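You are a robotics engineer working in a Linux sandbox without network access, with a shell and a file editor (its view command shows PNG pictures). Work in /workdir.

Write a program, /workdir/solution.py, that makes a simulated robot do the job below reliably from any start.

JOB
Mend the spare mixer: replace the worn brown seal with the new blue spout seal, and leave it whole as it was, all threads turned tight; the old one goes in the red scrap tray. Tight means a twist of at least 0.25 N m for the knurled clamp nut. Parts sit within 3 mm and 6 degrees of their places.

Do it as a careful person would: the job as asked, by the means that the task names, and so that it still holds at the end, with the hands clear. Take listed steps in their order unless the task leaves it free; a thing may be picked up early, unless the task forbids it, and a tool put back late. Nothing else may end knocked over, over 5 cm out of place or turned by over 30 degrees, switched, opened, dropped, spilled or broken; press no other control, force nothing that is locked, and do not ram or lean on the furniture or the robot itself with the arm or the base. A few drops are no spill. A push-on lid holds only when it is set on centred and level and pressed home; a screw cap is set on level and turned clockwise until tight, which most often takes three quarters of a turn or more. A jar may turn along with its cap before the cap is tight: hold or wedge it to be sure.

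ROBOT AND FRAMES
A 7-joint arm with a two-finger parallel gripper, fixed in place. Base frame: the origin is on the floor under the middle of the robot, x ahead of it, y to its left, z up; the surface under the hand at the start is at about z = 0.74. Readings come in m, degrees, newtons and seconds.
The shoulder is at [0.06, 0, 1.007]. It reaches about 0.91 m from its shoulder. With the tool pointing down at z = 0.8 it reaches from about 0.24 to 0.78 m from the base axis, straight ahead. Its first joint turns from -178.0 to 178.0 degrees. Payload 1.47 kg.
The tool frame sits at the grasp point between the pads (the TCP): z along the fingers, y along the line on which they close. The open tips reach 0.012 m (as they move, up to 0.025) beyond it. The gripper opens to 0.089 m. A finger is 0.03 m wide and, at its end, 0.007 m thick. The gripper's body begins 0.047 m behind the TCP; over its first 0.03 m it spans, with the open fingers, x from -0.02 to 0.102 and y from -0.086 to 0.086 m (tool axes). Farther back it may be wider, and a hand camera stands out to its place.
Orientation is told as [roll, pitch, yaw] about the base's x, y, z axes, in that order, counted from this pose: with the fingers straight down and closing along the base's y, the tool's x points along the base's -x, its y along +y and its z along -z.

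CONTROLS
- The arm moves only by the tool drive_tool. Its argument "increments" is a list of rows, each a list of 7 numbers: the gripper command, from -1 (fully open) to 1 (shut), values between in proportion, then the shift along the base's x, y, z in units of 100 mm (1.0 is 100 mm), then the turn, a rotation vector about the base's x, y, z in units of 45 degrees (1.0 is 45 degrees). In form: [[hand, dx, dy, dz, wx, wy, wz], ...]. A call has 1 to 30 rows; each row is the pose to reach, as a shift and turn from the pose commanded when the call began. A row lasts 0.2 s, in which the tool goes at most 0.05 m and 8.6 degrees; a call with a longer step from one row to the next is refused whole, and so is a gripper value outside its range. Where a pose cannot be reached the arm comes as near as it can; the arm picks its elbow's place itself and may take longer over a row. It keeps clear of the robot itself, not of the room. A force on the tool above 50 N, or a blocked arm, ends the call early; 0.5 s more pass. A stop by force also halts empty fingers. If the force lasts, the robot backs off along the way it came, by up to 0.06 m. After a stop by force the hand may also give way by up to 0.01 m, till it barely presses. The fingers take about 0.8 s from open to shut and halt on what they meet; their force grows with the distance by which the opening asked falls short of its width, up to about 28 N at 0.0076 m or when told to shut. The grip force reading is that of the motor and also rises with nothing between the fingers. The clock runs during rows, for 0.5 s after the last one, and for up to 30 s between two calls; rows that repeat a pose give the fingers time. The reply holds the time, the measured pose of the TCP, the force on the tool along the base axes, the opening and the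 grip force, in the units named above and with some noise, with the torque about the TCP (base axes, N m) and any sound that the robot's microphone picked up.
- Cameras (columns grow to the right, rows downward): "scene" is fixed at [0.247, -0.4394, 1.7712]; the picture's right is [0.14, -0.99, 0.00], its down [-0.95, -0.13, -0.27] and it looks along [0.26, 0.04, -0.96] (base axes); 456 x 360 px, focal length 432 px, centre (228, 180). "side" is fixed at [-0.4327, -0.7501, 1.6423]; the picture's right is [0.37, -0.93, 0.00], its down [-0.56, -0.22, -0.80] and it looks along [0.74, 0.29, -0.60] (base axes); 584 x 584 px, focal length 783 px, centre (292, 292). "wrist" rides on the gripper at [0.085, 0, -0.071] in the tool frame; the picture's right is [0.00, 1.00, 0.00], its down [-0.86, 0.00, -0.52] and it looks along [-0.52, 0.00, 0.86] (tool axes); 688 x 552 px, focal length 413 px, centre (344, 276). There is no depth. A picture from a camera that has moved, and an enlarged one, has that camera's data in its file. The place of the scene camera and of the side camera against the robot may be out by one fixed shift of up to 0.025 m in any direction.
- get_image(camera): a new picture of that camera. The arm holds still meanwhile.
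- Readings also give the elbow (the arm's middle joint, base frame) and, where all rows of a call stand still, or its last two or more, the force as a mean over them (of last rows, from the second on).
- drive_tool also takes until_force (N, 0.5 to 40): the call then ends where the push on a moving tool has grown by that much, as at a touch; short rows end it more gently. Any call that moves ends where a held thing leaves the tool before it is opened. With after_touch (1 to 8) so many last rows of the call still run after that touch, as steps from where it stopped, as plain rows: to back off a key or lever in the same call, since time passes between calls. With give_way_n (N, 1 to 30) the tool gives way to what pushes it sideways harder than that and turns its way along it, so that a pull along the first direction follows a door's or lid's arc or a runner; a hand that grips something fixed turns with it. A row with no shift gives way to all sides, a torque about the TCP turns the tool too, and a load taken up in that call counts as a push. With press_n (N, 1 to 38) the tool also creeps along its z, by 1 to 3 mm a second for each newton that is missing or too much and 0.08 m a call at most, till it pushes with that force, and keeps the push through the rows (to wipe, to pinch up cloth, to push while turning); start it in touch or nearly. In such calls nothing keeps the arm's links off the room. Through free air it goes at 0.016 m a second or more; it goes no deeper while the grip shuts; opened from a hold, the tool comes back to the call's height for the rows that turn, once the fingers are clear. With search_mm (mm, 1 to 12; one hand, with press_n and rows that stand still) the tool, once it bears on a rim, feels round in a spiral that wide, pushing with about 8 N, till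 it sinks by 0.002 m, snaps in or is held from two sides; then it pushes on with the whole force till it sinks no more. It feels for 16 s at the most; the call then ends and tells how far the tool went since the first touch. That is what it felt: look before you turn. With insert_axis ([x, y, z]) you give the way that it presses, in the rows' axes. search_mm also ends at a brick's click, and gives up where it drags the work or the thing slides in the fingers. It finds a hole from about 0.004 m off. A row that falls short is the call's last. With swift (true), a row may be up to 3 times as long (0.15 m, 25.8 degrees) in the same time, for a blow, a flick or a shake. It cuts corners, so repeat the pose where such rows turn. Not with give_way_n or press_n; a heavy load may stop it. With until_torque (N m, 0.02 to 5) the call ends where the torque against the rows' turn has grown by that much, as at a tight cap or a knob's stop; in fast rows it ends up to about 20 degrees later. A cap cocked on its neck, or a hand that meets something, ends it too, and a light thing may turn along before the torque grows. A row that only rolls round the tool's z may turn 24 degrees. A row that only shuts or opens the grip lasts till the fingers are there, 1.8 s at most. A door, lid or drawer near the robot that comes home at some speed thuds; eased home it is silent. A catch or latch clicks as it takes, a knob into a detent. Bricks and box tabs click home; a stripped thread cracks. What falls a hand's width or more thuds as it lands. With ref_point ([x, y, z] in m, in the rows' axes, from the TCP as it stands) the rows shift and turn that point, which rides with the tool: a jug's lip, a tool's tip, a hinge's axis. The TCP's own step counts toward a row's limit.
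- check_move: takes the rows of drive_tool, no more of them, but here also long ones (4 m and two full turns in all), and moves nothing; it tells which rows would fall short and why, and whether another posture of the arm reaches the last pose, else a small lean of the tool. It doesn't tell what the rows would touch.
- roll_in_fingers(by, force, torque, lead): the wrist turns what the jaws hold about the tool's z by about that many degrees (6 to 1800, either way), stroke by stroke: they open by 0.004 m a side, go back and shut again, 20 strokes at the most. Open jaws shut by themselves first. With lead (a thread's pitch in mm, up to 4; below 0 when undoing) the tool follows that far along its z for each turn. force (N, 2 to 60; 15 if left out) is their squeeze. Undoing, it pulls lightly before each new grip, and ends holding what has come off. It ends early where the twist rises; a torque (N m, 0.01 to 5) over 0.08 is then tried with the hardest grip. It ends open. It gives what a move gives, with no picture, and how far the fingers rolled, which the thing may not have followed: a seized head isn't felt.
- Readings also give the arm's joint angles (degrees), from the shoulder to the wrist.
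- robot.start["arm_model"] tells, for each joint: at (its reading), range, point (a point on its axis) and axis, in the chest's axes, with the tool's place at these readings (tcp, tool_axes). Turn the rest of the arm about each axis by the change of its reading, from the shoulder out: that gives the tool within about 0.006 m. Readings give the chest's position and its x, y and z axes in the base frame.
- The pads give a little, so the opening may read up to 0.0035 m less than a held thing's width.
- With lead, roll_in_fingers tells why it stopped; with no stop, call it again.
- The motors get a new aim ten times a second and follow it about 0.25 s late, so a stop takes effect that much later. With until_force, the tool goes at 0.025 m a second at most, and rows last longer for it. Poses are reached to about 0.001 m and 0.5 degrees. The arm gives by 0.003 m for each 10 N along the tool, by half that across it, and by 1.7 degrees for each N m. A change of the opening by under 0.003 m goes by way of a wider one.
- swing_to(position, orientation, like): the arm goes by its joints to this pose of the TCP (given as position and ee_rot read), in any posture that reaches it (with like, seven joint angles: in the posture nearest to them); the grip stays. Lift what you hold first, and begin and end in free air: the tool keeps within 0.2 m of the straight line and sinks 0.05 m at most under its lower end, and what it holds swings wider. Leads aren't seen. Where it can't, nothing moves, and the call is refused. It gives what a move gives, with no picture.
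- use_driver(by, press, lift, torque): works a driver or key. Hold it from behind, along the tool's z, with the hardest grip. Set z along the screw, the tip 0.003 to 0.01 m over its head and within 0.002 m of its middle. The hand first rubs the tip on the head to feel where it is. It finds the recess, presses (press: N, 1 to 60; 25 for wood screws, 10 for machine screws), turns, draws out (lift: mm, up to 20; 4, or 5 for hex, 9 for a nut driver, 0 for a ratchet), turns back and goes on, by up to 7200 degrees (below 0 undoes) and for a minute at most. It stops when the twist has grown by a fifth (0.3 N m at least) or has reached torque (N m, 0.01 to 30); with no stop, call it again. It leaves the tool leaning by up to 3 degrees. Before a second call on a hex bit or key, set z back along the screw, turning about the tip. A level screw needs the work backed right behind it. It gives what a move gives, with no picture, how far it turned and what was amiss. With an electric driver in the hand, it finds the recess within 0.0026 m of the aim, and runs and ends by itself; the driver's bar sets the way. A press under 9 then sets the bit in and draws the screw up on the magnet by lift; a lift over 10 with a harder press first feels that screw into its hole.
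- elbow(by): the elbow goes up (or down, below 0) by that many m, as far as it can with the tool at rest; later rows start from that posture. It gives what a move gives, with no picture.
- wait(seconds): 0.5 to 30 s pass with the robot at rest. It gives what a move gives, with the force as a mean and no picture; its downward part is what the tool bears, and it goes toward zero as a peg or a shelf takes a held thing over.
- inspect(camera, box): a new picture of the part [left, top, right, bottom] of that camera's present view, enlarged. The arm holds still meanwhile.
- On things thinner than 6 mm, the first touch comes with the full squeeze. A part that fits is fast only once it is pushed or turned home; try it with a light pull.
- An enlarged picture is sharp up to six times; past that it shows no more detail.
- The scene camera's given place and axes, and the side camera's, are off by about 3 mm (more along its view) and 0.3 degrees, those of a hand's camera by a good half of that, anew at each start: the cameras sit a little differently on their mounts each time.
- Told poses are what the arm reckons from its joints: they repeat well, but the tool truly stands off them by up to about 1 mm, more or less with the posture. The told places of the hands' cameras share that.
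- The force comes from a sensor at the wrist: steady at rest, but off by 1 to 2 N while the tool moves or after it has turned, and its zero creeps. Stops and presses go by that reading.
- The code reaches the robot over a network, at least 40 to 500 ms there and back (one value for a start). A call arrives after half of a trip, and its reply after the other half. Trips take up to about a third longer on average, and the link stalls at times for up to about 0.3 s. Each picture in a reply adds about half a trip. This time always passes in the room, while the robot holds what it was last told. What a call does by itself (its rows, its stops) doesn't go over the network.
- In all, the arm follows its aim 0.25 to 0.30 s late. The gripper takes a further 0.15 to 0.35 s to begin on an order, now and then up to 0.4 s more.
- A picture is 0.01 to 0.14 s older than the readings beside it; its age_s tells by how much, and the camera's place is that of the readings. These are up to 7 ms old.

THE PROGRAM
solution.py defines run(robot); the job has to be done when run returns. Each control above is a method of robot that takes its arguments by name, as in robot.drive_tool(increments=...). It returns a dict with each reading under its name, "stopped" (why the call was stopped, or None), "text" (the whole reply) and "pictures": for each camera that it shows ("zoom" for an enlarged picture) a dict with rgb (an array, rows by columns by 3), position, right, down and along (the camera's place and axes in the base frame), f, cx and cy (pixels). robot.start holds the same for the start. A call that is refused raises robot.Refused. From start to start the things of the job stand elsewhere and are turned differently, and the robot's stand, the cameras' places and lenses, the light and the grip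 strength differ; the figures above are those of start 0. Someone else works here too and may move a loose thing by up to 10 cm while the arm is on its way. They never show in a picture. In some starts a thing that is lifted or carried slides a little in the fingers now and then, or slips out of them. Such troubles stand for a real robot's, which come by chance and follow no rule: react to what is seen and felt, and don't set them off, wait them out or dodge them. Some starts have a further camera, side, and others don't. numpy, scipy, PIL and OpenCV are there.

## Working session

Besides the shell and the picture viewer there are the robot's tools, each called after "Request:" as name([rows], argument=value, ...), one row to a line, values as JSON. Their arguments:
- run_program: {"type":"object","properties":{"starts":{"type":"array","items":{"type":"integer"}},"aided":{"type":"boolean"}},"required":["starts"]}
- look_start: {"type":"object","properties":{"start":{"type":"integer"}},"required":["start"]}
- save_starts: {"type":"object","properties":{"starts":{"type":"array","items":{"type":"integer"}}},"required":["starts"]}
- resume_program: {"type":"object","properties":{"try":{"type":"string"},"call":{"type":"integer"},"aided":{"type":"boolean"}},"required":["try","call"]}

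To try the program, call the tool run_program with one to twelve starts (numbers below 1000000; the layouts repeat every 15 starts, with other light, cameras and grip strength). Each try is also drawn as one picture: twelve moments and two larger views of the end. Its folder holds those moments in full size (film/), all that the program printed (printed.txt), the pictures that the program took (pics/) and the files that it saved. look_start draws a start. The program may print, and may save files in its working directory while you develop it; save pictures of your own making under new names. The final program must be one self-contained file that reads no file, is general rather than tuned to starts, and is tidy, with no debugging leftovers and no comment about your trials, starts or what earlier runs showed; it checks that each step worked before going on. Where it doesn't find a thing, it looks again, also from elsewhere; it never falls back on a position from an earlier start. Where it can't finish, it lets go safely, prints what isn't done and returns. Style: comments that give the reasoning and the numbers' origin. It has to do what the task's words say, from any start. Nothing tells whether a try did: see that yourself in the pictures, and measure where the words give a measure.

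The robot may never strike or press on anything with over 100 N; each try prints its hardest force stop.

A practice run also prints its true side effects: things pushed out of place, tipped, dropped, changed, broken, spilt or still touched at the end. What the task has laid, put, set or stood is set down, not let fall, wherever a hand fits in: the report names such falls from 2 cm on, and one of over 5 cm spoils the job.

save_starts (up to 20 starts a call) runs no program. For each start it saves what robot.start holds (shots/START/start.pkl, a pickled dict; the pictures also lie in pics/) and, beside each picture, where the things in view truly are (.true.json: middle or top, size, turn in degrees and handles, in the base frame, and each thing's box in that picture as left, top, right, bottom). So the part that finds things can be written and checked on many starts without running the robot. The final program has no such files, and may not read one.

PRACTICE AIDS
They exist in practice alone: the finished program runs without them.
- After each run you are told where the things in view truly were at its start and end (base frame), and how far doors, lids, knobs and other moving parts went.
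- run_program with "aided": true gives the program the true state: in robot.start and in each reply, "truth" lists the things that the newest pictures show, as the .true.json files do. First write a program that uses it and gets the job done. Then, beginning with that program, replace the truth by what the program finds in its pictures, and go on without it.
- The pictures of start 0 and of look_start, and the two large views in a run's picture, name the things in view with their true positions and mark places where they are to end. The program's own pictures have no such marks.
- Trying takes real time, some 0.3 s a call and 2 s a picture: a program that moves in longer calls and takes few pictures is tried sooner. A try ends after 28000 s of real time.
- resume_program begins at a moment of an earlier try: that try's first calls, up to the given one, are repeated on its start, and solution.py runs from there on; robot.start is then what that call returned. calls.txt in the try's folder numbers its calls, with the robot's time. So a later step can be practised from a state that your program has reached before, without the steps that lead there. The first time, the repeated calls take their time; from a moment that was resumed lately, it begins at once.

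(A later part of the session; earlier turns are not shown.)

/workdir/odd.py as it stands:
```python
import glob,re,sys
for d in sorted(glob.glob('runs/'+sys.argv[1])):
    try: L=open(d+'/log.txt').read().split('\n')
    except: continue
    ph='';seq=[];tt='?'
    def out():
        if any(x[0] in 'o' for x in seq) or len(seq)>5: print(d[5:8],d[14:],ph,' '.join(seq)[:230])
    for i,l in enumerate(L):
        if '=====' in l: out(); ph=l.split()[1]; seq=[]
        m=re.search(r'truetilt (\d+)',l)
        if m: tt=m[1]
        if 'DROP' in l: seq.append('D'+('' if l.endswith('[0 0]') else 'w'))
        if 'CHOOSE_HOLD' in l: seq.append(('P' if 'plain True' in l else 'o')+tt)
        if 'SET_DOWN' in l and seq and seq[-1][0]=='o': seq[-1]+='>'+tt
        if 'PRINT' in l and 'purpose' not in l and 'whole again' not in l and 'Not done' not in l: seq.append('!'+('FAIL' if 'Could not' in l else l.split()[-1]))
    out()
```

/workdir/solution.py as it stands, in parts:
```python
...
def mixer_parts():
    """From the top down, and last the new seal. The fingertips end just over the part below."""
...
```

```bash
cd /workdir && cat src/50_hands.py
```

```text
# ---------------------------------------------------------------- picking up and setting down

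class Handling(Lookout):
    """Picks parts up however they lie, and lays them on the bare bench."""

    def __init__(self, robot):
        super().__init__(robot)
        self.width = OPEN                          # the opening at which the fingers hold what they reach for
        self.plain = False                         # the part is held as it has to be for the mixer
        self.blocked = []                          # grips on whose way the fingers met something
        self.spots = self.bare = None              # a grid on the bench, and how far each spot is from any edge
        self.berths = {}                           # the placement that is kept free for each part
        self.shunned = []                          # spots that turned out to have too little room

    def survey_bench(self):
        """Map the bare bench between the robot and the mixer. What comes off last gets the nearest berth, so that
        no part is carried over another."""
        view = self.look_down(self.on_bench(0.06, 0.22), 0.45)
        self.near.insert(0, view)
        self.spots = self.on_bench(*np.mgrid[-0.25:0.38:0.004, 0.0:0.33:0.004])
        bare = view.shows(self.spots) & ~view.busy(self.spots)
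        room = 0.004 * ndimage.distance_transform_edt(np.pad(bare, 1))[1:-1, 1:-1]
        patches, _ = ndimage.label(room > 0.02)
        self.bare = room * (patches == 1 + np.argmax(np.bincount(patches.ravel(), minlength=2)[1:]))
        for part in self.parts[4::-1]:
            self.berths[part] = self.berth(part, frame(yaw=self.heading + 180) @ part.rests[0])

    def berth(self, part, lying, tool=None):
        """The best place for a part that lies like that: with room for the fingers, for the hand's body beside what
        is tall, and then near the mixer and far from the bench's edge. The `tool` that brings it has to fit too."""
        def least(grid, offsets):
            cell = np.array([self.spots[1, 0], self.spots[0, 1]]) - self.spots[0, 0]
            return np.min([ndimage.shift(grid, -cell @ p / 0.004 ** 2, order=0) for p in offsets], 0)

        there = self.around(part)[::7]
        taken = np.vstack([there] + [p.points(at)[::7] for p, at in self.berths.items() if p is not part])
        room = self.bare
        for points, keep in ((taken, 0.015), (taken[taken[:, 2] > TABLE + 0.06], 0.08)):
            room = np.minimum(room, cKDTree(points[:, :2]).query(self.spots[..., :2])[0] - keep)
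        spine = carried(lying, np.outer(np.arange(0, part.hull[:, 0].max() - 0.018, 0.012), [1, 0, 0]))
        room = least(room, spine)
        free = (room > 0.035) & (stretch(self.spots) > 0.33) & (stretch(self.spots) < 0.64)
        if tool is not None:
            hand = carried(tool, hand_corners(self.width).reshape(-1, 3))
            free &= least(self.bare, hand[hand[:, 2] < hand[:, 2].min() + 0.025]) > 0
        u, v, _ = local(self.mixer.place, self.spots[free] + spine.mean(0)).T
        merit = np.minimum(room[free], 0.055) - 0.02 * np.abs(u) - 0.08 * np.abs(v)
        merit -= 0.02 * sum(apart(self.spots[free], spot) < 0.05 for spot in self.shunned)
        for spot in self.spots[free][np.argsort(-merit)[::9]]:
            if tool is None or hand_room(frame(spot) @ tool, self.width + PLAY, there) > 0.008:
                return frame(spot) @ lying
        raise Trouble(f"there is no room on the bench for the {part.name}")

    def gripping(self):
        return abs(self.arm.gap - self.width) < 0.004          # the pads give by up to 3.5 mm

    def check_grip(self):
        if not self.gripping():
            raise Trouble("it is not in the fingers")

    def usual_heading(self, part, place):
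        return outward(place[:3, 3]) if part.lean else self.heading

    def facing(self, part, place, hold):
        """The tool's pose for that hold on a part at `place`; a round part is turned to suit the arm."""
        q = pose_of(place @ hold)
        turn = self.usual_heading(part, place) + 180.0 - q[5]
        return pose_of(place @ frame(yaw=turn * part.round) @ hold)

    def carrying(self, place):
        """The tool's pose that brings the held part to a place."""
        return self.facing(self.held, place, np.linalg.inv(self.in_hand))

    def choose_hold(self, part, view, lifts):
        """The hold with room for the fingers, by what is known to lie round the part and what the view shows.
        Failing a plain one, that from which the part can be set down most nearly the right way up. The arm also
        has to manage the `lifts`, the moves that take the part away."""
        floor, others = part.floor(part.place), self.around(part)
        others = others[(apart(others, part.middle()) < 0.12 + 2 * (others[:, 2] - TABLE)) & (others[:, 2] > floor)]
        own = part.points()

        def cost(hold):
            tool, gap = part.place @ hold.tool, hold.width + PLAY
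            if tilt(tool) < 128:
                return np.inf
            lows = carried(tool, hand_corners(hold.width))[..., 2].min(1)
            if lows[0] < floor - (0.004 if hold.plain else 0.001) or lows[1:].min() < TABLE + 0.008:
                return np.inf
            q, feet = pose_of(tool), carried(tool, finger_ends(gap))
            room = min(hand_room(frame(way_out(q, hold.plain) * z) @ tool, gap, others) for z in (0, 0.03, 0.07))
            room = min(room, 2 * hand_room(tool, gap, own), 2 * hand_room(tool, hold.width, others) - 0.002)
            crowded = 3 * view.busy(feet)[feet[..., 2] < feet[..., 2].min() + 0.008].mean() * (floor < TABLE + 0.03)
            tried = sum(apart(q, b) < 0.015 and angle_between(q, b) < 25 for b in self.blocked)
            if hold.plain:
                detour = abs(wrap(q[5] - 180 - self.usual_heading(part, tool))) / 180 * part.round
            else:
                miss = part.landing(np.linalg.inv(hold.tool), hold.width)[1]
                detour = 2.5 + miss / 12 + 30 * hold.off_centre + (180 - tilt(tool)) / 90
            awkward = max(strain(q), strain(pose_of(lifts[-1] @ tool)))
            return 1000 * max(0.005 - room, 0) + crowded + 3 * tried + awkward + detour

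        holds = list(part.holds())
        costs = np.array([cost(hold) for hold in holds])
        for i in np.argsort(costs)[:min(20, np.isfinite(costs).sum())]:
            goal, *away = (pose_of(move @ part.place @ holds[i].tool) for move in (frame(), *lifts))
            if self.arm.reaches(*self.route(shifted(goal, way_out(goal, holds[i].plain) * 0.04)), goal, *away):
                return holds[i]
        raise OutOfReach("it lies out of reach")

    def reach_for(self, hold, goal, clear, floor=False):
        """Bring the open fingers round something from `clear` above it. With `floor`, feel for what it lies on."""
        arm, gap, out, self.width = self.arm, hold.width + PLAY, way_out(goal, hold.plain), hold.width
        lengthen = (tip(hold.width) - tip(gap)) * -tool_frame(goal)[2, 2]      # the tips go on down as they close
        arm.set_gap(gap)
        self.go(shifted(goal, out * clear))
        if arm.feel(-out * (clear + (lengthen + 0.002) * floor), 4.0):
            short = arm.at[2] - goal[2]
            if short > 0.004:
                self.blocked.append(goal)
                raise Trouble("the fingers met something on the way down")
            goal = shifted(goal, out * max(short + lengthen - 0.0005, 0))
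        arm.move(goal, rest=1)

    def close_on(self, part, hold):
        self.arm.grip(self.width - SQUEEZE)
        self.check_grip()
        self.held, self.in_hand, self.plain = part, np.linalg.inv(hold.tool), hold.plain
        part.mounted, part.lost_at = False, None

    def lift(self, *goals):
        """Slowly, and with no more pull than a snap fit needs."""
        arm = self.arm
        if arm.drive([q for a, b in zip((arm.aim, *goals), goals) for q in between(a, b, 0.005)], until_force=25):
            raise Trouble("it is caught on something")
        self.check_grip()

    def let_go(self, rise):
        part, self.held = self.held, None
        part.place = tool_frame(self.arm.at) @ self.in_hand
        self.arm.grip(self.width + PLAY - 0.004)
        self.arm.move(shifted(self.arm.aim, way_out(self.arm.aim, self.plain) * rise), step=0.015)

    def plan_landing(self, where):
        """The tool's pose in which the held part touches down, and how far it is from upright then. `where` gives
        its place for the way it lies. Where a leaning hand has no room, a steeper one is tried."""
        part = self.held
        spot = where(frame(yaw=self.heading + 180) @ part.rests[0])[:3, 3]

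        def cost(turn):
            q = pose_of(frame(spot, turn) @ tool)
            amiss = q[5] - self.usual_heading(part, frame(spot)) if part.round else turn - self.heading
            return strain(q) + abs(wrap(amiss - 180)) / 360

        for most in (55, 45, 30, 15):
            tool, miss = part.landing(self.in_hand, self.width, most)
            for turn in sorted(self.heading + np.arange(0, 360, 10), key=cost)[:27]:
                with contextlib.suppress(Trouble):
                    turned = frame(yaw=turn) @ tool
                    goal = pose_of(where(turned @ self.in_hand, turned) @ np.linalg.inv(self.in_hand))
                    if (hand_room(tool_frame(goal), self.width + PLAY, self.around(part, self.tray)) > 0.005
                            and self.arm.reaches(*self.route(goal))):
                        return goal, miss
        raise OutOfReach("there is no way to set it down")

    def set_down(self, where):
        arm, part = self.arm, self.held
        self.go(shifted(self.plan_landing(where)[0], UP * 0.075))
        self.check_grip()
        seen = self.look_in_hand()
        goal, miss = self.plan_landing(where)      # anew, since it may have slid on the way
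        self.go(shifted(goal, UP * 0.072))
        arm.feel(-UP * 0.088, 3.0)
        self.check_grip()
        if seen and arm.at[2] > goal[2] + 0.012:
            self.shunned.append((tool_frame(goal) @ self.in_hand)[:3, 3])
            raise Trouble("something was in the way under it")
        self.let_go(0.04)
        if miss > 15 or not seen:                  # let go askew, it topples to one side or the other
            part.lost_at, part.place = part.middle(), None

    def park(self, part):
        self.set_down(functools.partial(self.berth, part))
```

```bash
cd /workdir && cat src/60_job.py; cat mk.sh; cat src/dev.py src/devrun.py
```

```text
# ---------------------------------------------------------------- the repair

class Repair(Handling):
    """Takes the mixer apart from the top down, changes the seal and builds it up again."""

    def __init__(self, robot):
        super().__init__(robot)
        self.troubles = (Trouble, robot.Refused)
        self.stem = None                           # the cartridge's placement once the nut is tight

    # ------------------------------------------------------------ taking parts

    def lifts_off_stem(self, part):
        """The moves that take a part off over the stem. Askew, it could hook the loose cartridge: level it first."""
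        level = righting(part.place[:3, 2]) @ part.place
        level[:3, 3] = at_height(self.mixer.place[:3, 3], part.place[2, 3] + 0.0005 * tilt(part.place))
        levelling = level @ np.linalg.inv(part.place)
        return [levelling, frame(UP * max(TABLE + STEM_TOP + 0.012 - level[2, 3], 0.005)) @ levelling]

    def pick(self, part, view):
        arm = self.arm
        height = part.place[2, 3] - TABLE
        threaded = height > 0.06 and apart(part.place[:3, 3], self.mixer.place[:3, 3]) < 0.025
        guided = threaded and height < part.entry - 0.003 and tilt(part.place) < 12
        if guided:                                 # the mixer holds it level and on its axis
            height = part.seat if height < part.seat + 0.006 else height
            part.place = frame(self.on_axis(height)[:3, 3], bearing(part.place[:, 0]))
        lifts = self.lifts_off_stem(part) if threaded else [frame(UP * 0.02)]
        hold = part.hold if guided else self.choose_hold(part, view, lifts)
        if not hold.plain and tilt(part.place) < 15:
            self.shunned.append(part.place[:3, 3])
        goal = self.facing(part, part.place, hold.tool) if guided else pose_of(part.place @ hold.tool)
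        tall = np.ptp(carried(part.place, part.hull[part.hull[:, 0] < 0.1])[:, 2])
        self.reach_for(hold, goal, max(tall, (STEM_TOP - height) * threaded) + 0.008, floor=not threaded)
        if part is self.nut and guided:
            self.unscrew()
        self.close_on(part, hold)
        self.lift(*(pose_of(move @ tool_frame(arm.aim)) for move in lifts))

    # ------------------------------------------------------------ the nut

    def stroke(self, by, **stops):
        """Take a new grip on the nut and turn it, following the thread; True if stopped. A stroke of up to
        270 degrees, half to either side of the last joint's middle, keeps off that joint's stops."""
        arm = self.arm
        arm.grip(self.width + 0.010)
        arm.spin(-by / 2 - swivel(arm.aim), 23)
        arm.grip(self.width - SQUEEZE)
        self.check_grip()
        arm.ease()
        stopped = arm.spin(by, 15, PITCH * by / 360, **stops)
        arm.ease()
        return stopped

    def unscrew(self):
        """Half a turn more than the thread has, then a light pull to see that the nut is free."""
        for strokes in range(1, 13):
            self.stroke(270)
            if 0.75 * strokes >= THREAD_TURNS + 0.5 and not self.arm.feel(UP * 0.006, 8.0):
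                return
        raise Trouble("it does not come off its thread")

    def tighten(self):
        """Turn the nut in short strokes till the wrist feels the twist; a weak grip settles for less."""
        arm = self.arm
        tight = any("torque asked" in arm.roll(by=400, torque=twist, lead=1000 * PITCH)
                    for twist in (TWIST, TWIST, TWIST, 0.33, 0.33))
        arm.move(shifted(arm.aim, UP * 0.05))
        if not tight:
            raise Trouble("the clamp nut did not get tight")

    def screw_home(self):
        """Long strokes till just short of the seat; the last part with the twist watched."""
        nut, self.held = self.nut, None
        nut.place = self.on_axis(nut.seat + PITCH * THREAD_TURNS)
        self.arm.grip(self.width + 0.010)
        self.arm.move(self.facing(nut, nut.place, nut.hold.tool))
        any(self.stroke(-270, until_torque=0.2) for _ in range(5))
        self.tighten()

    # ------------------------------------------------------------ putting parts on

    def post_in(self, view):
        """The mixer's placement by the top of its post."""
        post, score = fit(view, POST, self.mixer.place, freedom([1.5, 1.5, 1], [0, 0, 0]),
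                          cover=placed(CARTRIDGE, self.mixer.place))
        return frame(at_height(post[:3, 3], TABLE), self.heading + 180) if score > SEEN else self.mixer.place

    def sight_post(self):
        """With the post bare, fix its axis from the posture in which the parts go back on."""
        self.over_mixer(0.195)
        self.set_mixer(self.post_in(self.look(self.on_axis(POST_TOP)[:3, 3], 0.035)))

    def sight_stem(self):
        """The cartridge has play in the post and turns a little with the nut: see where its square stem ended."""
        self.over_mixer(0.195)
        view = self.look(self.on_axis(STEM_TOP - 0.008)[:3, 3], 0.025)
        stem, score = fit(view, CARTRIDGE[1:], self.mixer.place, freedom([0.7, 0.7, 0], [0, 0, 3]))
        self.stem = stem if score > SEEN else self.mixer.place

    def lower(self, part, goal, depth):
        """Feel the held part down to `goal`; over the last `depth` it has about half a millimetre of play.
        Where a ring bears on the post's rim, the torque tells on which side, and it has to go that way. The two
        caps bear all round, so these feel for their way. True if it got there."""
        arm, hanging = self.arm, self.arm.load()
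        cap = part in (self.dome, self.handle)
        push = 12.0 if cap else 6.0                # a cap snaps on at about 5 N
        stages = [(depth + 0.003, 3.0, 0.003), (depth - 0.004, 2.5, 0.0007), (-0.001 * push, push, 0.002)]
        near = goal[2] + min(0.005 if part.lean else 0.003, depth - 0.003)     # a seal is held 3 mm up the pads
        for _ in range(5):
            for height, force, step in stages:
                way = goal[2] + height - arm.aim[2]
                if way < 0 and arm.feel(UP * way, force, step):
                    break
            if arm.at[2] < near:
                return True
            if cap:
                arm.wriggle()
                if arm.at[2] < near:
                    continue
            else:
                arm.drive([shifted(arm.aim, -UP * 0.001)])
            foot, wanted = ((tool_frame(q) @ self.in_hand)[:3, 3] for q in (arm.aim, goal))
            force, torque = arm.load() - hanging
            on_rim = not cap and arm.at[2] > goal[2] + depth - 0.003
            side = toward(bearing(torque - np.cross(foot - arm.aim[:3], force)) + 90) * on_rim
            back = shifted(goal, foot - wanted + UP * 0.004)
            arm.move(back, shifted(back, 0.0007 * side + 0.00015 * at_height(force, 0)), rest=1)
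        return False

    def put_on(self, part):
        """Lower the held part over the stem and the post, upright and on the axis, till it is at its seat."""
        arm = self.arm
        height = part.seat + PITCH * THREAD_TURNS * (part is self.nut)
        above = STEM_TOP + 0.012 - height
        seat = self.stem @ frame(UP * height) if part is self.handle else self.on_axis(height)
        self.go(shifted(self.carrying(seat), UP * (above + 0.012)))
        for _ in range(3):
            self.check_grip()
            view = self.look_in_hand()
            if not view or angle_between(self.carrying(seat), self.facing(part, seat, part.hold.tool)) > 12:
                raise Trouble("it sits askew in the fingers")
            if part.lean:                          # the arm's error changes with its posture: see the post anew
                seat = self.post_in(view) @ frame(UP * height)
            goal = self.carrying(seat)
            arm.move(shifted(goal, UP * above), rest=1)
            if self.lower(part, goal, part.entry - height):
                break
            self.lift(raised_to(arm.aim, goal[2] + above + 0.005))
        else:
            raise Trouble("it does not go down to its seat")
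        self.check_grip()
        part.lost_at = seat[:3, 3]                 # until it has been seen on its seat
        if part is self.nut:
            self.screw_home()
        else:
            self.let_go(above)
        self.check_seat(part)
        part.mounted, part.place, part.lost_at = True, self.on_axis(part.seat), None

    def seen_on_seat(self, part):
        """How the part sits, counted from its seat. The camera rides over the lever or the tube's end."""
        self.over_mixer(0.22, 180 * (not part.round), 0.075 * (part is self.spout))
        seat = self.on_axis(part.seat)
        free = freedom([1, 1, 3], [2, 2, 3 * (not part.round)])
        place, score = fit(self.look(), part.shape, seat, free, cover=self.built(part))
        if score < SEEN:
            raise Trouble(f"the {part.name} is not to be seen on its seat")
        return np.linalg.inv(seat) @ place

    def check_seat(self, part):
        """Within the 3 mm and 6 degrees that the job allows."""
        off = self.seen_on_seat(part)
        if np.linalg.norm(off[:3, 3]) > 0.003 or tilt(off) > 6 or abs(bearing(off[:, 0])) > 6:
            raise Trouble(f"the {part.name} does not sit right")

    def straighten_spout(self):
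        """The nut drags the spout round a little. Closing the fingers on its tube swivels it back; since that could
        ease the nut, its twist is tried again."""
        spout, nut = self.spout, self.nut
        if abs(bearing(self.seen_on_seat(spout)[:, 0])) > 1.2:                 # 1.5 mm at the spout's middle
            self.reach_for(spout.hold, pose(carried(spout.place, [0.11, 0, 0.057]), self.heading), 0.04)
            self.arm.grip(self.width - SQUEEZE)
            self.arm.grip(self.width + PLAY)
            self.reach_for(nut.hold, self.facing(nut, nut.place, nut.hold.tool), 0.055)
            self.tighten()

    # ------------------------------------------------------------ the old seal

    def scrap(self, part):
        self.find(self.tray)
        self.set_down(lambda lying, *_: frame(at_height(self.tray.place[:3, 3], TABLE + 0.004)) @ lying)
        part.lost_at = self.tray.middle()          # until it has been seen in the tray
        if not self.in_tray(part):
            raise Trouble("it is not in the tray")

    def in_tray(self, part):
        """Does it lie on the tray's floor, flat or leaning on a wall, rather than on the rim or outside?"""
        place, _ = best_of(self.search(self.find(self.tray), part, self.tray.middle(), 0.04))
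        if (place is None or part.floor(place) > TABLE + 0.015
                or np.abs(local(self.tray.place, part.middle(place))).max() > 0.04):
            return False
        part.place, part.lost_at = place, None
        return True

    # ------------------------------------------------------------ the whole

    def recover(self, part, trouble):
        """Get the hand free after a failed step. A part that it still holds will be laid down and gripped anew."""
        arm, self.plain = self.arm, False
        with contextlib.suppress(Trouble):         # a slip may be told only now
            arm.drive([arm.aim] * 3)
        if self.held and self.gripping():
            foot = (tool_frame(arm.aim) @ self.in_hand)[:3, 3]
            threaded = apart(foot, self.mixer.place[:3, 3]) < 0.025
            with contextlib.suppress(Trouble):
                self.lift(shifted(arm.aim, UP * max(0.01, (TABLE + STEM_TOP + 0.015 - foot[2]) * threaded)))
                return
        if self.held or part.mounted and not isinstance(trouble, OutOfReach):
            self.held, part.mounted, part.lost_at = None, False, part.middle() if part.mounted else arm.at[:3]
        if part.lost_at is not None:
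            part.place = None
        arm.grip(max(self.width + PLAY, arm.gap))
        arm.move(shifted(arm.aim, way_out(arm.aim, False) * 0.03), step=0.01)
        arm.move(raised_to(arm.aim, max(arm.aim[2], TABLE + 0.24)))

    def transfer(self, part, put):
        """Pick the part up and put it somewhere. After a slip it is found again; from an odd hold it is first laid
        down, each time nearer the right way up."""
        searches = 0
        for _ in range(14):
            try:
                if part is self.old and part.lost_at is not None and self.in_tray(part):
                    return
                if not self.held:
                    self.pick(part, None if part.mounted else self.find(part))
                if self.plain:
                    return put(part)
                self.park(part)
            except self.troubles as trouble:
                print(f"{part.name}: {trouble}")
                searches += isinstance(trouble, Missing)
                if searches == 3:
                    raise
                with contextlib.suppress(*self.troubles):
                    self.recover(part, trouble)
                if isinstance(trouble, OutOfReach):
                    with contextlib.suppress(*self.troubles):
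                        self.untangle()
        raise Trouble("it failed time after time")

    def prepare(self):
        """Nothing is taken apart unless the new seal, the tray and room for the parts are there."""
        self.find_mixer()
        self.look_around()
        for thing in (self.new, self.tray):
            if thing.place is None:
                self.find(thing)
        self.survey_bench()

    def withdraw(self):
        """End with the hand empty and well above everything."""
        arm = self.arm
        with contextlib.suppress(*self.troubles):
            if self.held:
                self.park(self.held)
        with contextlib.suppress(*self.troubles):
            if self.held:                          # no berth to be had: set it down on whatever is below
                arm.feel(UP * (TABLE - arm.aim[2]), 3.0)
                self.let_go(0.04)
            arm.move(raised_to(arm.aim, max(arm.aim[2], TABLE + 0.30)))

    def run(self):
        def moving(part, verb, put):
            return f"{verb} the {part.name}", lambda: self.transfer(part, put)

        scrap, straighten = moving(self.old, "scrap", self.scrap), ("straighten the spout", self.straighten_spout)
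        steps = [("find the mixer, the blue seal and the tray", self.prepare),
                 *[moving(part, "take off", self.park) for part in self.parts[:5]],
                 ("measure the post", self.sight_post), scrap,
                 *[moving(part, "fit", self.put_on) for part in (self.new, self.spout, self.ring, self.nut)],
                 straighten, ("measure the stem", self.sight_stem),
                 *[moving(part, "fit", self.put_on) for part in (self.dome, self.handle)]]
        undone = []
        while steps:
            name, step = steps.pop(0)
            try:
                step()
            except self.troubles as trouble:
                print(f"Could not {name}: {trouble}.")
                undone.append((name, step))
                if undone[-1] not in (scrap, straighten):      # without these two the mixer can still be made whole
                    break
                self.withdraw()
        self.withdraw()
        if undone:
            print(f"Not done: {', '.join(name for name, _ in undone + steps)}.")
        else:
            print("The mixer is whole again with the blue seal; the brown one is in the tray.")


def run(robot):
    Repair(robot).run()
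cat src/[0-9]*.py src/dev.py src/devrun.py "$@" > solution.py && python3 -c "
import solution; solution.mixer_parts()" && python3 -m pyflakes solution.py 2>/dev/null | head
import pickle, time as _time, os
class Spy:
    """dev only: logs calls, saves pictures with truth"""
    def __init__(s,robot):
        s._r=robot; s.start=robot.start; s.Refused=robot.Refused; s.n=0; s.tag=''; s.last=robot.start; s.log=open('log.txt','w'); s.T={}; s.extra=dict
        s.upd(robot.start)
    def upd(s,r):
        for t in r.get('truth',[]) or []: s.T[t['name']]=t
    def say(s,*a):
        s.log.write('    '+' '.join(str(x) for x in a)+'\n'); s.log.flush()
    def __getattr__(s,name):
        f=getattr(s._r,name)
        def call(**kw):
            import sys
            fr=sys._getframe(1); st=[]
            while fr and len(st)<7: st.append(fr.f_code.co_name); fr=fr.f_back
            st=[x for x in st if x not in('drive','follow','<genexpr>','run','<module>','_run_code','_run_module_as_main','<lambda>','w','move','transfer')][:3]
            try: r=f(**kw)
            except s.Refused as e:
                s.say('REFUSED',name,e); raise
            s.n+=1; s.upd(r)
            if 'position' in r: s.last=r
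            if name in('get_image','inspect'):
                for k,p in r['pictures'].items():
                    p=dict(p); p['rgb']=cv2.imencode('.png',p['rgb'])[1]
                    pickle.dump(dict(tag=s.tag,cam=kw['camera'],pic=p,at=[*s.last['position'],*s.last['ee_rot']],gap=s.last['finger_gap'],truth=r.get('truth'),T=dict(s.T),**s.extra()),open(f'p{s.n:03d}_{s.tag}.pkl','wb'))
                s.log.write(f'{s.n} {name} {s.tag}\n')
            elif 'position' in r:
                known=('time','position','ee_rot','force','moment','finger_gap','finger_force','joint angles','elbow','joints allow','chest','mean force','stops so far')
                extra=[l.replace("the force on the tool changed by as much as was asked; the commanded pose now lies on the row's line, as far along as the tool got",'touch') for l in r['text'].split('\n') if not l.startswith(known)]
                s.log.write(f"{s.n} {'<'.join(st)} t{r['time']} {r['position']} {r['ee_rot']} F{r.get('mean force',r['force'])} M{r['moment']} g{r['finger_gap']}/{r['finger_force']} J{[round(x) for x in r['joint angles'][1:]]} {extra or ''}\n".replace(', ',','))
            else: s.log.write(f"{s.n} {name} {r['text']!r}\n")
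            s.log.flush()
            return r
        return call
_run=run
def run(robot):
    import functools, traceback, builtins
    robot=Spy(robot); G=globals(); J=[]
    NM={'handle':('mixer handle',[0.033,0,0.017]),'dome cover':('dome cover',[0,0,0.012]),'clamp nut':('knurled clamp nut',[0,0,0.0117]),'slide ring':('slide ring',[0,0,0.0025]),'spout':('swivel spout',[0.070,0,0.0315]),'brown seal':('worn brown seal',[0,0,0.003]),'blue seal':('blue spout seal',[0,0,0.003]),'scrap tray':('red scrap tray',[0,0,0.011])}
    r1=lambda x:'['+' '.join('%.1f'%v for v in x)+']'
    def err(th,place):
        n,c=NM[th.name]; t=robot.T.get(n)
        if place is None: return 'None true %s'%(t and (t['centre'],t['tilt']),)
        s='at %s tilt %.1f yaw %.1f'%(np.round(place[:3,3],4).tolist(),tilt(place),bearing(place[:,0])+90)
        if t: s+=' ERR %s truetilt %s yaw %s'%(r1((carried(place,c)-t['centre'])*1000),t['tilt'],t['yaw'])
        return s
    said=set()
    G['print']=lambda *a:(robot.say('PRINT',*a),a in said or 'on purpose' in a[0] or a[0].startswith('Not done') or builtins.print(*a),said.add(a))
    f0=G['fit']; sc=[0]
    def f(*a,**k):
        r=f0(*a,**k); sc.append(r[1]); return r
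    G['fit']=f
    def hook(name,after=None):
        if not hasattr(Repair,name): return
        m=getattr(Repair,name)
        def w(s,*a,**k):
            old=robot.tag; th=next((x for x in a if isinstance(x,Thing)),s.held)
            if name not in('search',): robot.tag=name.replace('_','')+('-'+th.name.split()[0] if th else '')
            if name=='transfer': robot.say('=====',th.name,a[1].__name__); robot.job=s; robot.phase=a[1].__name__
            n=len(sc); robot.extra=lambda:dict(mount=s.mount,white=s.white,mixer=s.mixer.place,in_hand=s.in_hand,held=s.held and s.held.name,places={p.name:(p.place,p.mounted,p.lost_at) for p in s.parts+[s.tray]})
            try: r=m(s,*a,**k)
            except Trouble: robot.say('  !',name,'scores',np.round(sorted(sc[n:])[::-1][:3],2)); raise
            finally: robot.tag=old
            if after: robot.say(name.upper(),th.name if th else '',after(s,th,r),'sc %.2f'%max(sc[n:]+[0]))
            return r
        setattr(Repair,name,w)
    def inh(s,th,r):
        D=th.hold.tool@s.in_hand; d=s.in_hand[:3,3]-np.linalg.inv(th.hold.tool)[:3,3]
        return 'd %s tip %s '%(r1(d*1000),r1(np.degrees(D[:2,2])))+err(th,tool_frame(s.arm.at)@s.in_hand).split('] ',1)[1]
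    mix=lambda s,th,r:'%s %s H %.1f mount %s'%(r,np.round(s.mixer.place[:2,3],4),s.heading,r1(s.mount*1000))
    hook('find_mixer');hook('survey_mixer',mix);hook('sight_post',mix);hook('sight_stem',lambda s,th,r:'%s yaw %.1f true %s'%(r1(local(s.mixer.place,s.stem[:3,3])*1000),bearing(s.stem[:,0])+90,robot.T.get('mixer cartridge',{}).get('yaw')));hook('survey_bench');hook('find');hook('transfer')
    hook('search',lambda s,th,r:err(th,best_of(r)[0])+' all '+' '.join('%.0f:%.2f'%(tilt(p),c) for p,c in r[:5]));hook('look_in_hand',inh);hook('seen_on_seat',lambda s,th,r:r1(r[:3,3]*1000)+' '+err(th,s.on_axis(th.seat)@r))
    hook('look_aslant',lambda s,th,r:err(th,r[0])+' best %.2f'%r[1]);hook('seek_on_mixer');hook('lower',lambda s,th,r:r)
    hook('choose_hold',lambda s,th,r:'plain %s w %s tool %s miss %.0f'%(r.plain,r.width,r1(pose_of(th.place@r[0])[3:]),th.landing(np.linalg.inv(r[0]),r.width)[1]))
    hook('set_down',lambda s,th,r:'tool %s uv %s miss %.0f'%(r1(s.arm.at[3:]),r1(local(s.mixer.place,s.arm.at[:3])[:2]*100),th.landing(s.in_hand,s.width)[1]))
    if 'devsetup' in G: G['devsetup'](robot)
    t=_time.process_time()
    try: _run(robot)
    except Exception: robot.say('CRASH',traceback.format_exc()); raise
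    robot.say('END cpu',round(_time.process_time()-t))
```

```bash
cd /workdir && python3 odd.py '033*' | cut -c1-200 | head -120
```

```text
033 14 spout P10 !reach P10 !reach P10 !reach P10 Dw
033 14 handle o174>97 o90>25 P0
033 16 spout o92>15 P10
033 16 spout o92>49 o92>48 o92>66 o173>120 o92 !reach o92 !reach o92>19 P10
033 16 handle P0 !fingers o0>0 P0 !fingers P0 Dw
033 16 handle o0>1 P0
033 16 spout o92>17 P10
033 16 dome o180>96 o180>95 o90 !down o90 !down o90>15 P0 !FAIL
033 2 spout P10 !reach P10 !reach P10 Dw
033 2 handle o174>94 !reach o174>85 o90>35 o0>0 P0
033 2 spout o92>30 o92 !reach o92 !reach o92 !reach o92>22 P10
033 6 handle o89>35 P0
033 6 dome P0 !reach P0 !reach P0 !reach P0 Dw
033 6 dome o180>99 o180>110 o180>95 o90>24 P0 !FAIL
```

```bash
cd /workdir && cat lg.sh ctx.sh; awk 'length>120 {print FILENAME": "FNR}' src/[0-9]*.py; nproc; df -h . | tail -1
```

```text
# usage: lg.sh run pattern
for d in runs/$1; do echo "## $d"; grep -E "$2" $d/log.txt | sed -E 's/^    //; s/ at \[[^]]*\]//; s/truetilt/tt/; s/LOOK_IN_HAND/LIH/; s/SEEN_ON_SEAT/SEAT/; s/ t[0-9.]+ \[/ [/; s/stopped in row//' | cut -c1-${3:-150}; done
# usage: ctx.sh run pattern before after [width]: the log round the first match
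grep -v 'load<' runs/$1/log.txt | grep -m1 -B$3 -A$4 -E "$2" | sed -E 's/^    //; s/ M\[[^]]*\]//; s/ t[0-9.]+ \[/ [/; s/stopped in row//; s/truetilt/tt/' | awk '{k=$2} k=="check_move"&&p==k{n++;if(n>1)next} k!=p{n=0} {p=k;print}' | cut -c1-${5:-200}
2
/dev/vda        252G  7.5G   74G  10% /
```

```bash
cd /workdir && cat src/t2.py; sh ctx.sh 033_start16 'PRINT spout: a pose' 14 3 230; echo; sh ctx.sh 033_start2 'PRINT handle: a pose' 12 3 230
```

```text
def devsetup(robot):
    """dev only: tips the parked spout or handle over again and again, and has it righted"""
    rng=np.random.default_rng(int(robot.start['pictures']['wrist']['rgb'].sum()))
    def sight_post(s):
        for part in (s.spout,s.spout,s.handle,s.spout,s.dome):
            def tip_over(p):
                a=s.arm; a.move(shifted(a.aim,UP*0.045)); q=a.aim.copy(); w=q.copy(); w[3]+=rng.choice([-1,1])*(40 if p is s.spout else 55); w[2]+=0.02*(p is not s.spout); a.move(w)
                robot.say('DROP',p.name,w[3])
                with contextlib.suppress(Trouble): a.grip(s.width+0.03)
                s.held=None; p.lost_at=a.at[:3]; p.place=None
                with contextlib.suppress(Trouble): a.move(shifted(a.aim,way_out(a.aim,False)*0.04))
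            for put in (tip_over,s.park): s.transfer(part,put)
        raise Trouble('end of test')
    Repair.sight_post=sight_post
SEARCH spout at [0.1005, 0.5577, 0.7669] tilt 95.6 yaw -73.8 ERR [-2.4 0.3 11.5] tt 92 yaw 172.0 all 96:0.46 92:0.39 92:0.36 91:0.35 93:0.34 sc 0.71
475 go<go_to_look<look_aslant [0.0153,0.5535,0.895] [0.3,0.1,47.9] F[-0.09,0.55,-1.11] g0.0887/0.0 J[20,5,103,-2,57,-132] 
476 inspect lookaslant-spout
LOOK_ASLANT spout at [0.1007, 0.5563, 0.769] tilt 97.5 yaw -71.9 ERR [-2.7 -3.8 8.0] tt 92 yaw 172.0 best 0.45 sc 0.45
477 go<go_to_look<look_aslant [0.0417,0.5547,0.8951] [0.3,0.3,-156.3] F[-0.1,-0.3,0.0] g0.0887/0.1 J[22,-24,103,10,58,62] 
478 go<go_to_look<look_aslant [0.0506,0.555,0.895] [0.3,0.1,138.1] F[-0.43,-0.48,0.03] g0.0887/0.0 J[24,-34,102,15,59,123] 
479 inspect lookaslant-spout
LOOK_ASLANT spout at [0.1011, 0.5585, 0.7613] tilt 94.8 yaw -73.1 ERR [-1.7 0.3 -4.5] tt 92 yaw 172.0 best 0.44 sc 0.43
480 check_move 'would fall short: row 7, 8, 9, 10 (row 7: the arm is stretched; short by 0.002 m and 22.0 degrees; no clear posture reaches the last pose from here; it does with the tool turned by [28.0, 9.0, 0.0] degrees about th
481 check_move 'would fall short: row 7, 8 (row 7: the arm is stretched; short by 0.002 m and 5.0 degrees; another posture of the arm reaches the last pose)'
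CHOOSE_HOLD spout plain False w 0.049 tool [15.3 -25.6 -77.0] miss 18 sc 0.00
484 go<reach_for<pick [0.0547,0.6376,0.8526] [13.2,-21.1,-77.0] F[-0.1,-0.1,-0.3] g0.0647/0.1 J[70,-12,27,-5,102,-12] ['out of reach,approached as far as the arm can: row 28 (row 28: the arm is stretched; short by 0.001 m and 5.0 
PRINT spout: a pose was out of reach
485 recover<sight_post [0.0547,0.6374,0.8526] [13.1,-21.1,-77.0] F[-0.21,-0.13,-0.51] g0.0647/0.2 J[70,-12,27,-5,102,-12] 
486 grip<recover<sight_post [0.0547,0.6374,0.8525] [13.1,-21.1,-77.0] F[-0.14,-0.21,-0.32] g0.0647/0.1 J[70,-12,27,-5,102,-12] 
487 recover<sight_post [0.0537,0.6367,0.8556] [13.2,-21.2,-77.0] F[0.0,-0.5,-0.1] g0.0647/0.2 J[70,-14,26,-4,103,-13] ['out of reach,approached as far as the arm can: row 1 (row 1: the arm is stretched; short by 0.006 m and 0.0 de

260 go<set_down<park [0.4702,-0.0292,0.8514] [0.1,41.2,175.5] F[0.0,0.0,-1.2] g0.0401/22.9 J[-3,-21,170,6,-28,-4] 
261 go<set_down<park [0.4702,-0.0289,0.8448] [-0.1,55.0,174.9] F[0.01,-0.61,-1.14] g0.0401/23.3 J[18,-27,171,-3,-62,9] 
262 inspect lookinhand-handle
LOOK_IN_HAND handle d [-1.3 -0.6 -19.5] tip [-29.2 -0.0] tilt 94.4 yaw -0.0 ERR [0.5 0.9 1.8] tt 94 yaw -99.0 sc 0.67
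263 check_move 'every row is in reach'
264 go<set_down<park [0.4663,-0.0213,0.8388] [-0.1,54.9,178.5] F[-0.17,-0.25,-1.03] g0.0401/22.9 J[20,-27,171,-9,-65,9] 
265 feel<set_down<park [0.4662,-0.0207,0.7685] [-0.2,55.0,178.4] F[-0.1,-0.3,0.2] g0.0401/23.6 J[44,-20,163,-5,-80,14] [' 26: touch']
266 grip<let_go<set_down [0.4659,-0.0214,0.7687] [-0.3,55.0,178.6] F[0.1,-0.31,-0.13] g0.0523/0.6 J[44,-20,163,-6,-81,14] 
267 let_go<set_down<park [0.4093,-0.0192,0.8089] [-0.1,55.0,178.7] F[0.0,-0.4,-0.1] g0.0523/0.1 J[34,-12,176,-6,-84,5] 
SET_DOWN handle tool [-0.1 55.0 178.7] uv [14.0 -26.1] miss 94 sc 0.67
268 go<go_to_look<seek_from_afar [0.4095,-0.0192,0.8264] [-0.2,55.0,178.7] F[0.0,-0.3,-0.1] g0.0888/0.1 J[26,-14,179,-7,-79,4] ["out of reach,approached as far as the arm can: row 2 (row 2: the arm would meet the robot's body; sho
  ! find scores []
PRINT handle: a pose was out of reach
269 recover<sight_post [0.4095,-0.0192,0.8264] [-0.2,55.0,178.7] F[0.0,-0.2,-0.01] g0.0888/0.1 J[26,-14,179,-7,-79,4] 
270 grip<recover<sight_post [0.4095,-0.0192,0.8264] [-0.2,55.0,178.7] F[0.07,-0.29,-0.04] g0.0888/0.0 J[26,-14,179,-7,-79,4] 
271 recover<sight_post [0.4095,-0.0192,0.8264] [-0.2,55.0,178.7] F[0.0,-0.1,0.1] g0.0888/0.0 J[26,-14,179,-7,-79,4] ["out of reach,approached as far as the arm can: row 1 (row 1: the arm would meet the robot's body; short by 0.009
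```

```bash
cd /workdir && cat > src/00_doc.py <<'EOF'
"""Replace the spout seal of a mixer tap.

The seal sits at the foot of a post, under the spout, a slide ring, a clamp nut, a dome cover and the handle. These
come off from the top down and are laid on the bare bench; the brown seal goes into the tray, the blue one onto the
post, and the parts go back in reverse order, the nut with its twist measured.

Things are found by fitting their outlines to the edges in the hand camera's pictures; the last millimetres of each
move are felt. Every loose part is looked for just before it is gripped, measured again in the fingers, and checked
on its seat. Units: metres, degrees and newtons, unless a comment says otherwise.
"""
EOF
cat src/[0-9]*.py > solution.py && python3 -m pyflakes solution.py; python3 -c "import solution; solution.mixer_parts()"; wc -l solution.py
```

```text
1566 solution.py
python3.13: No module named pyflakes
```

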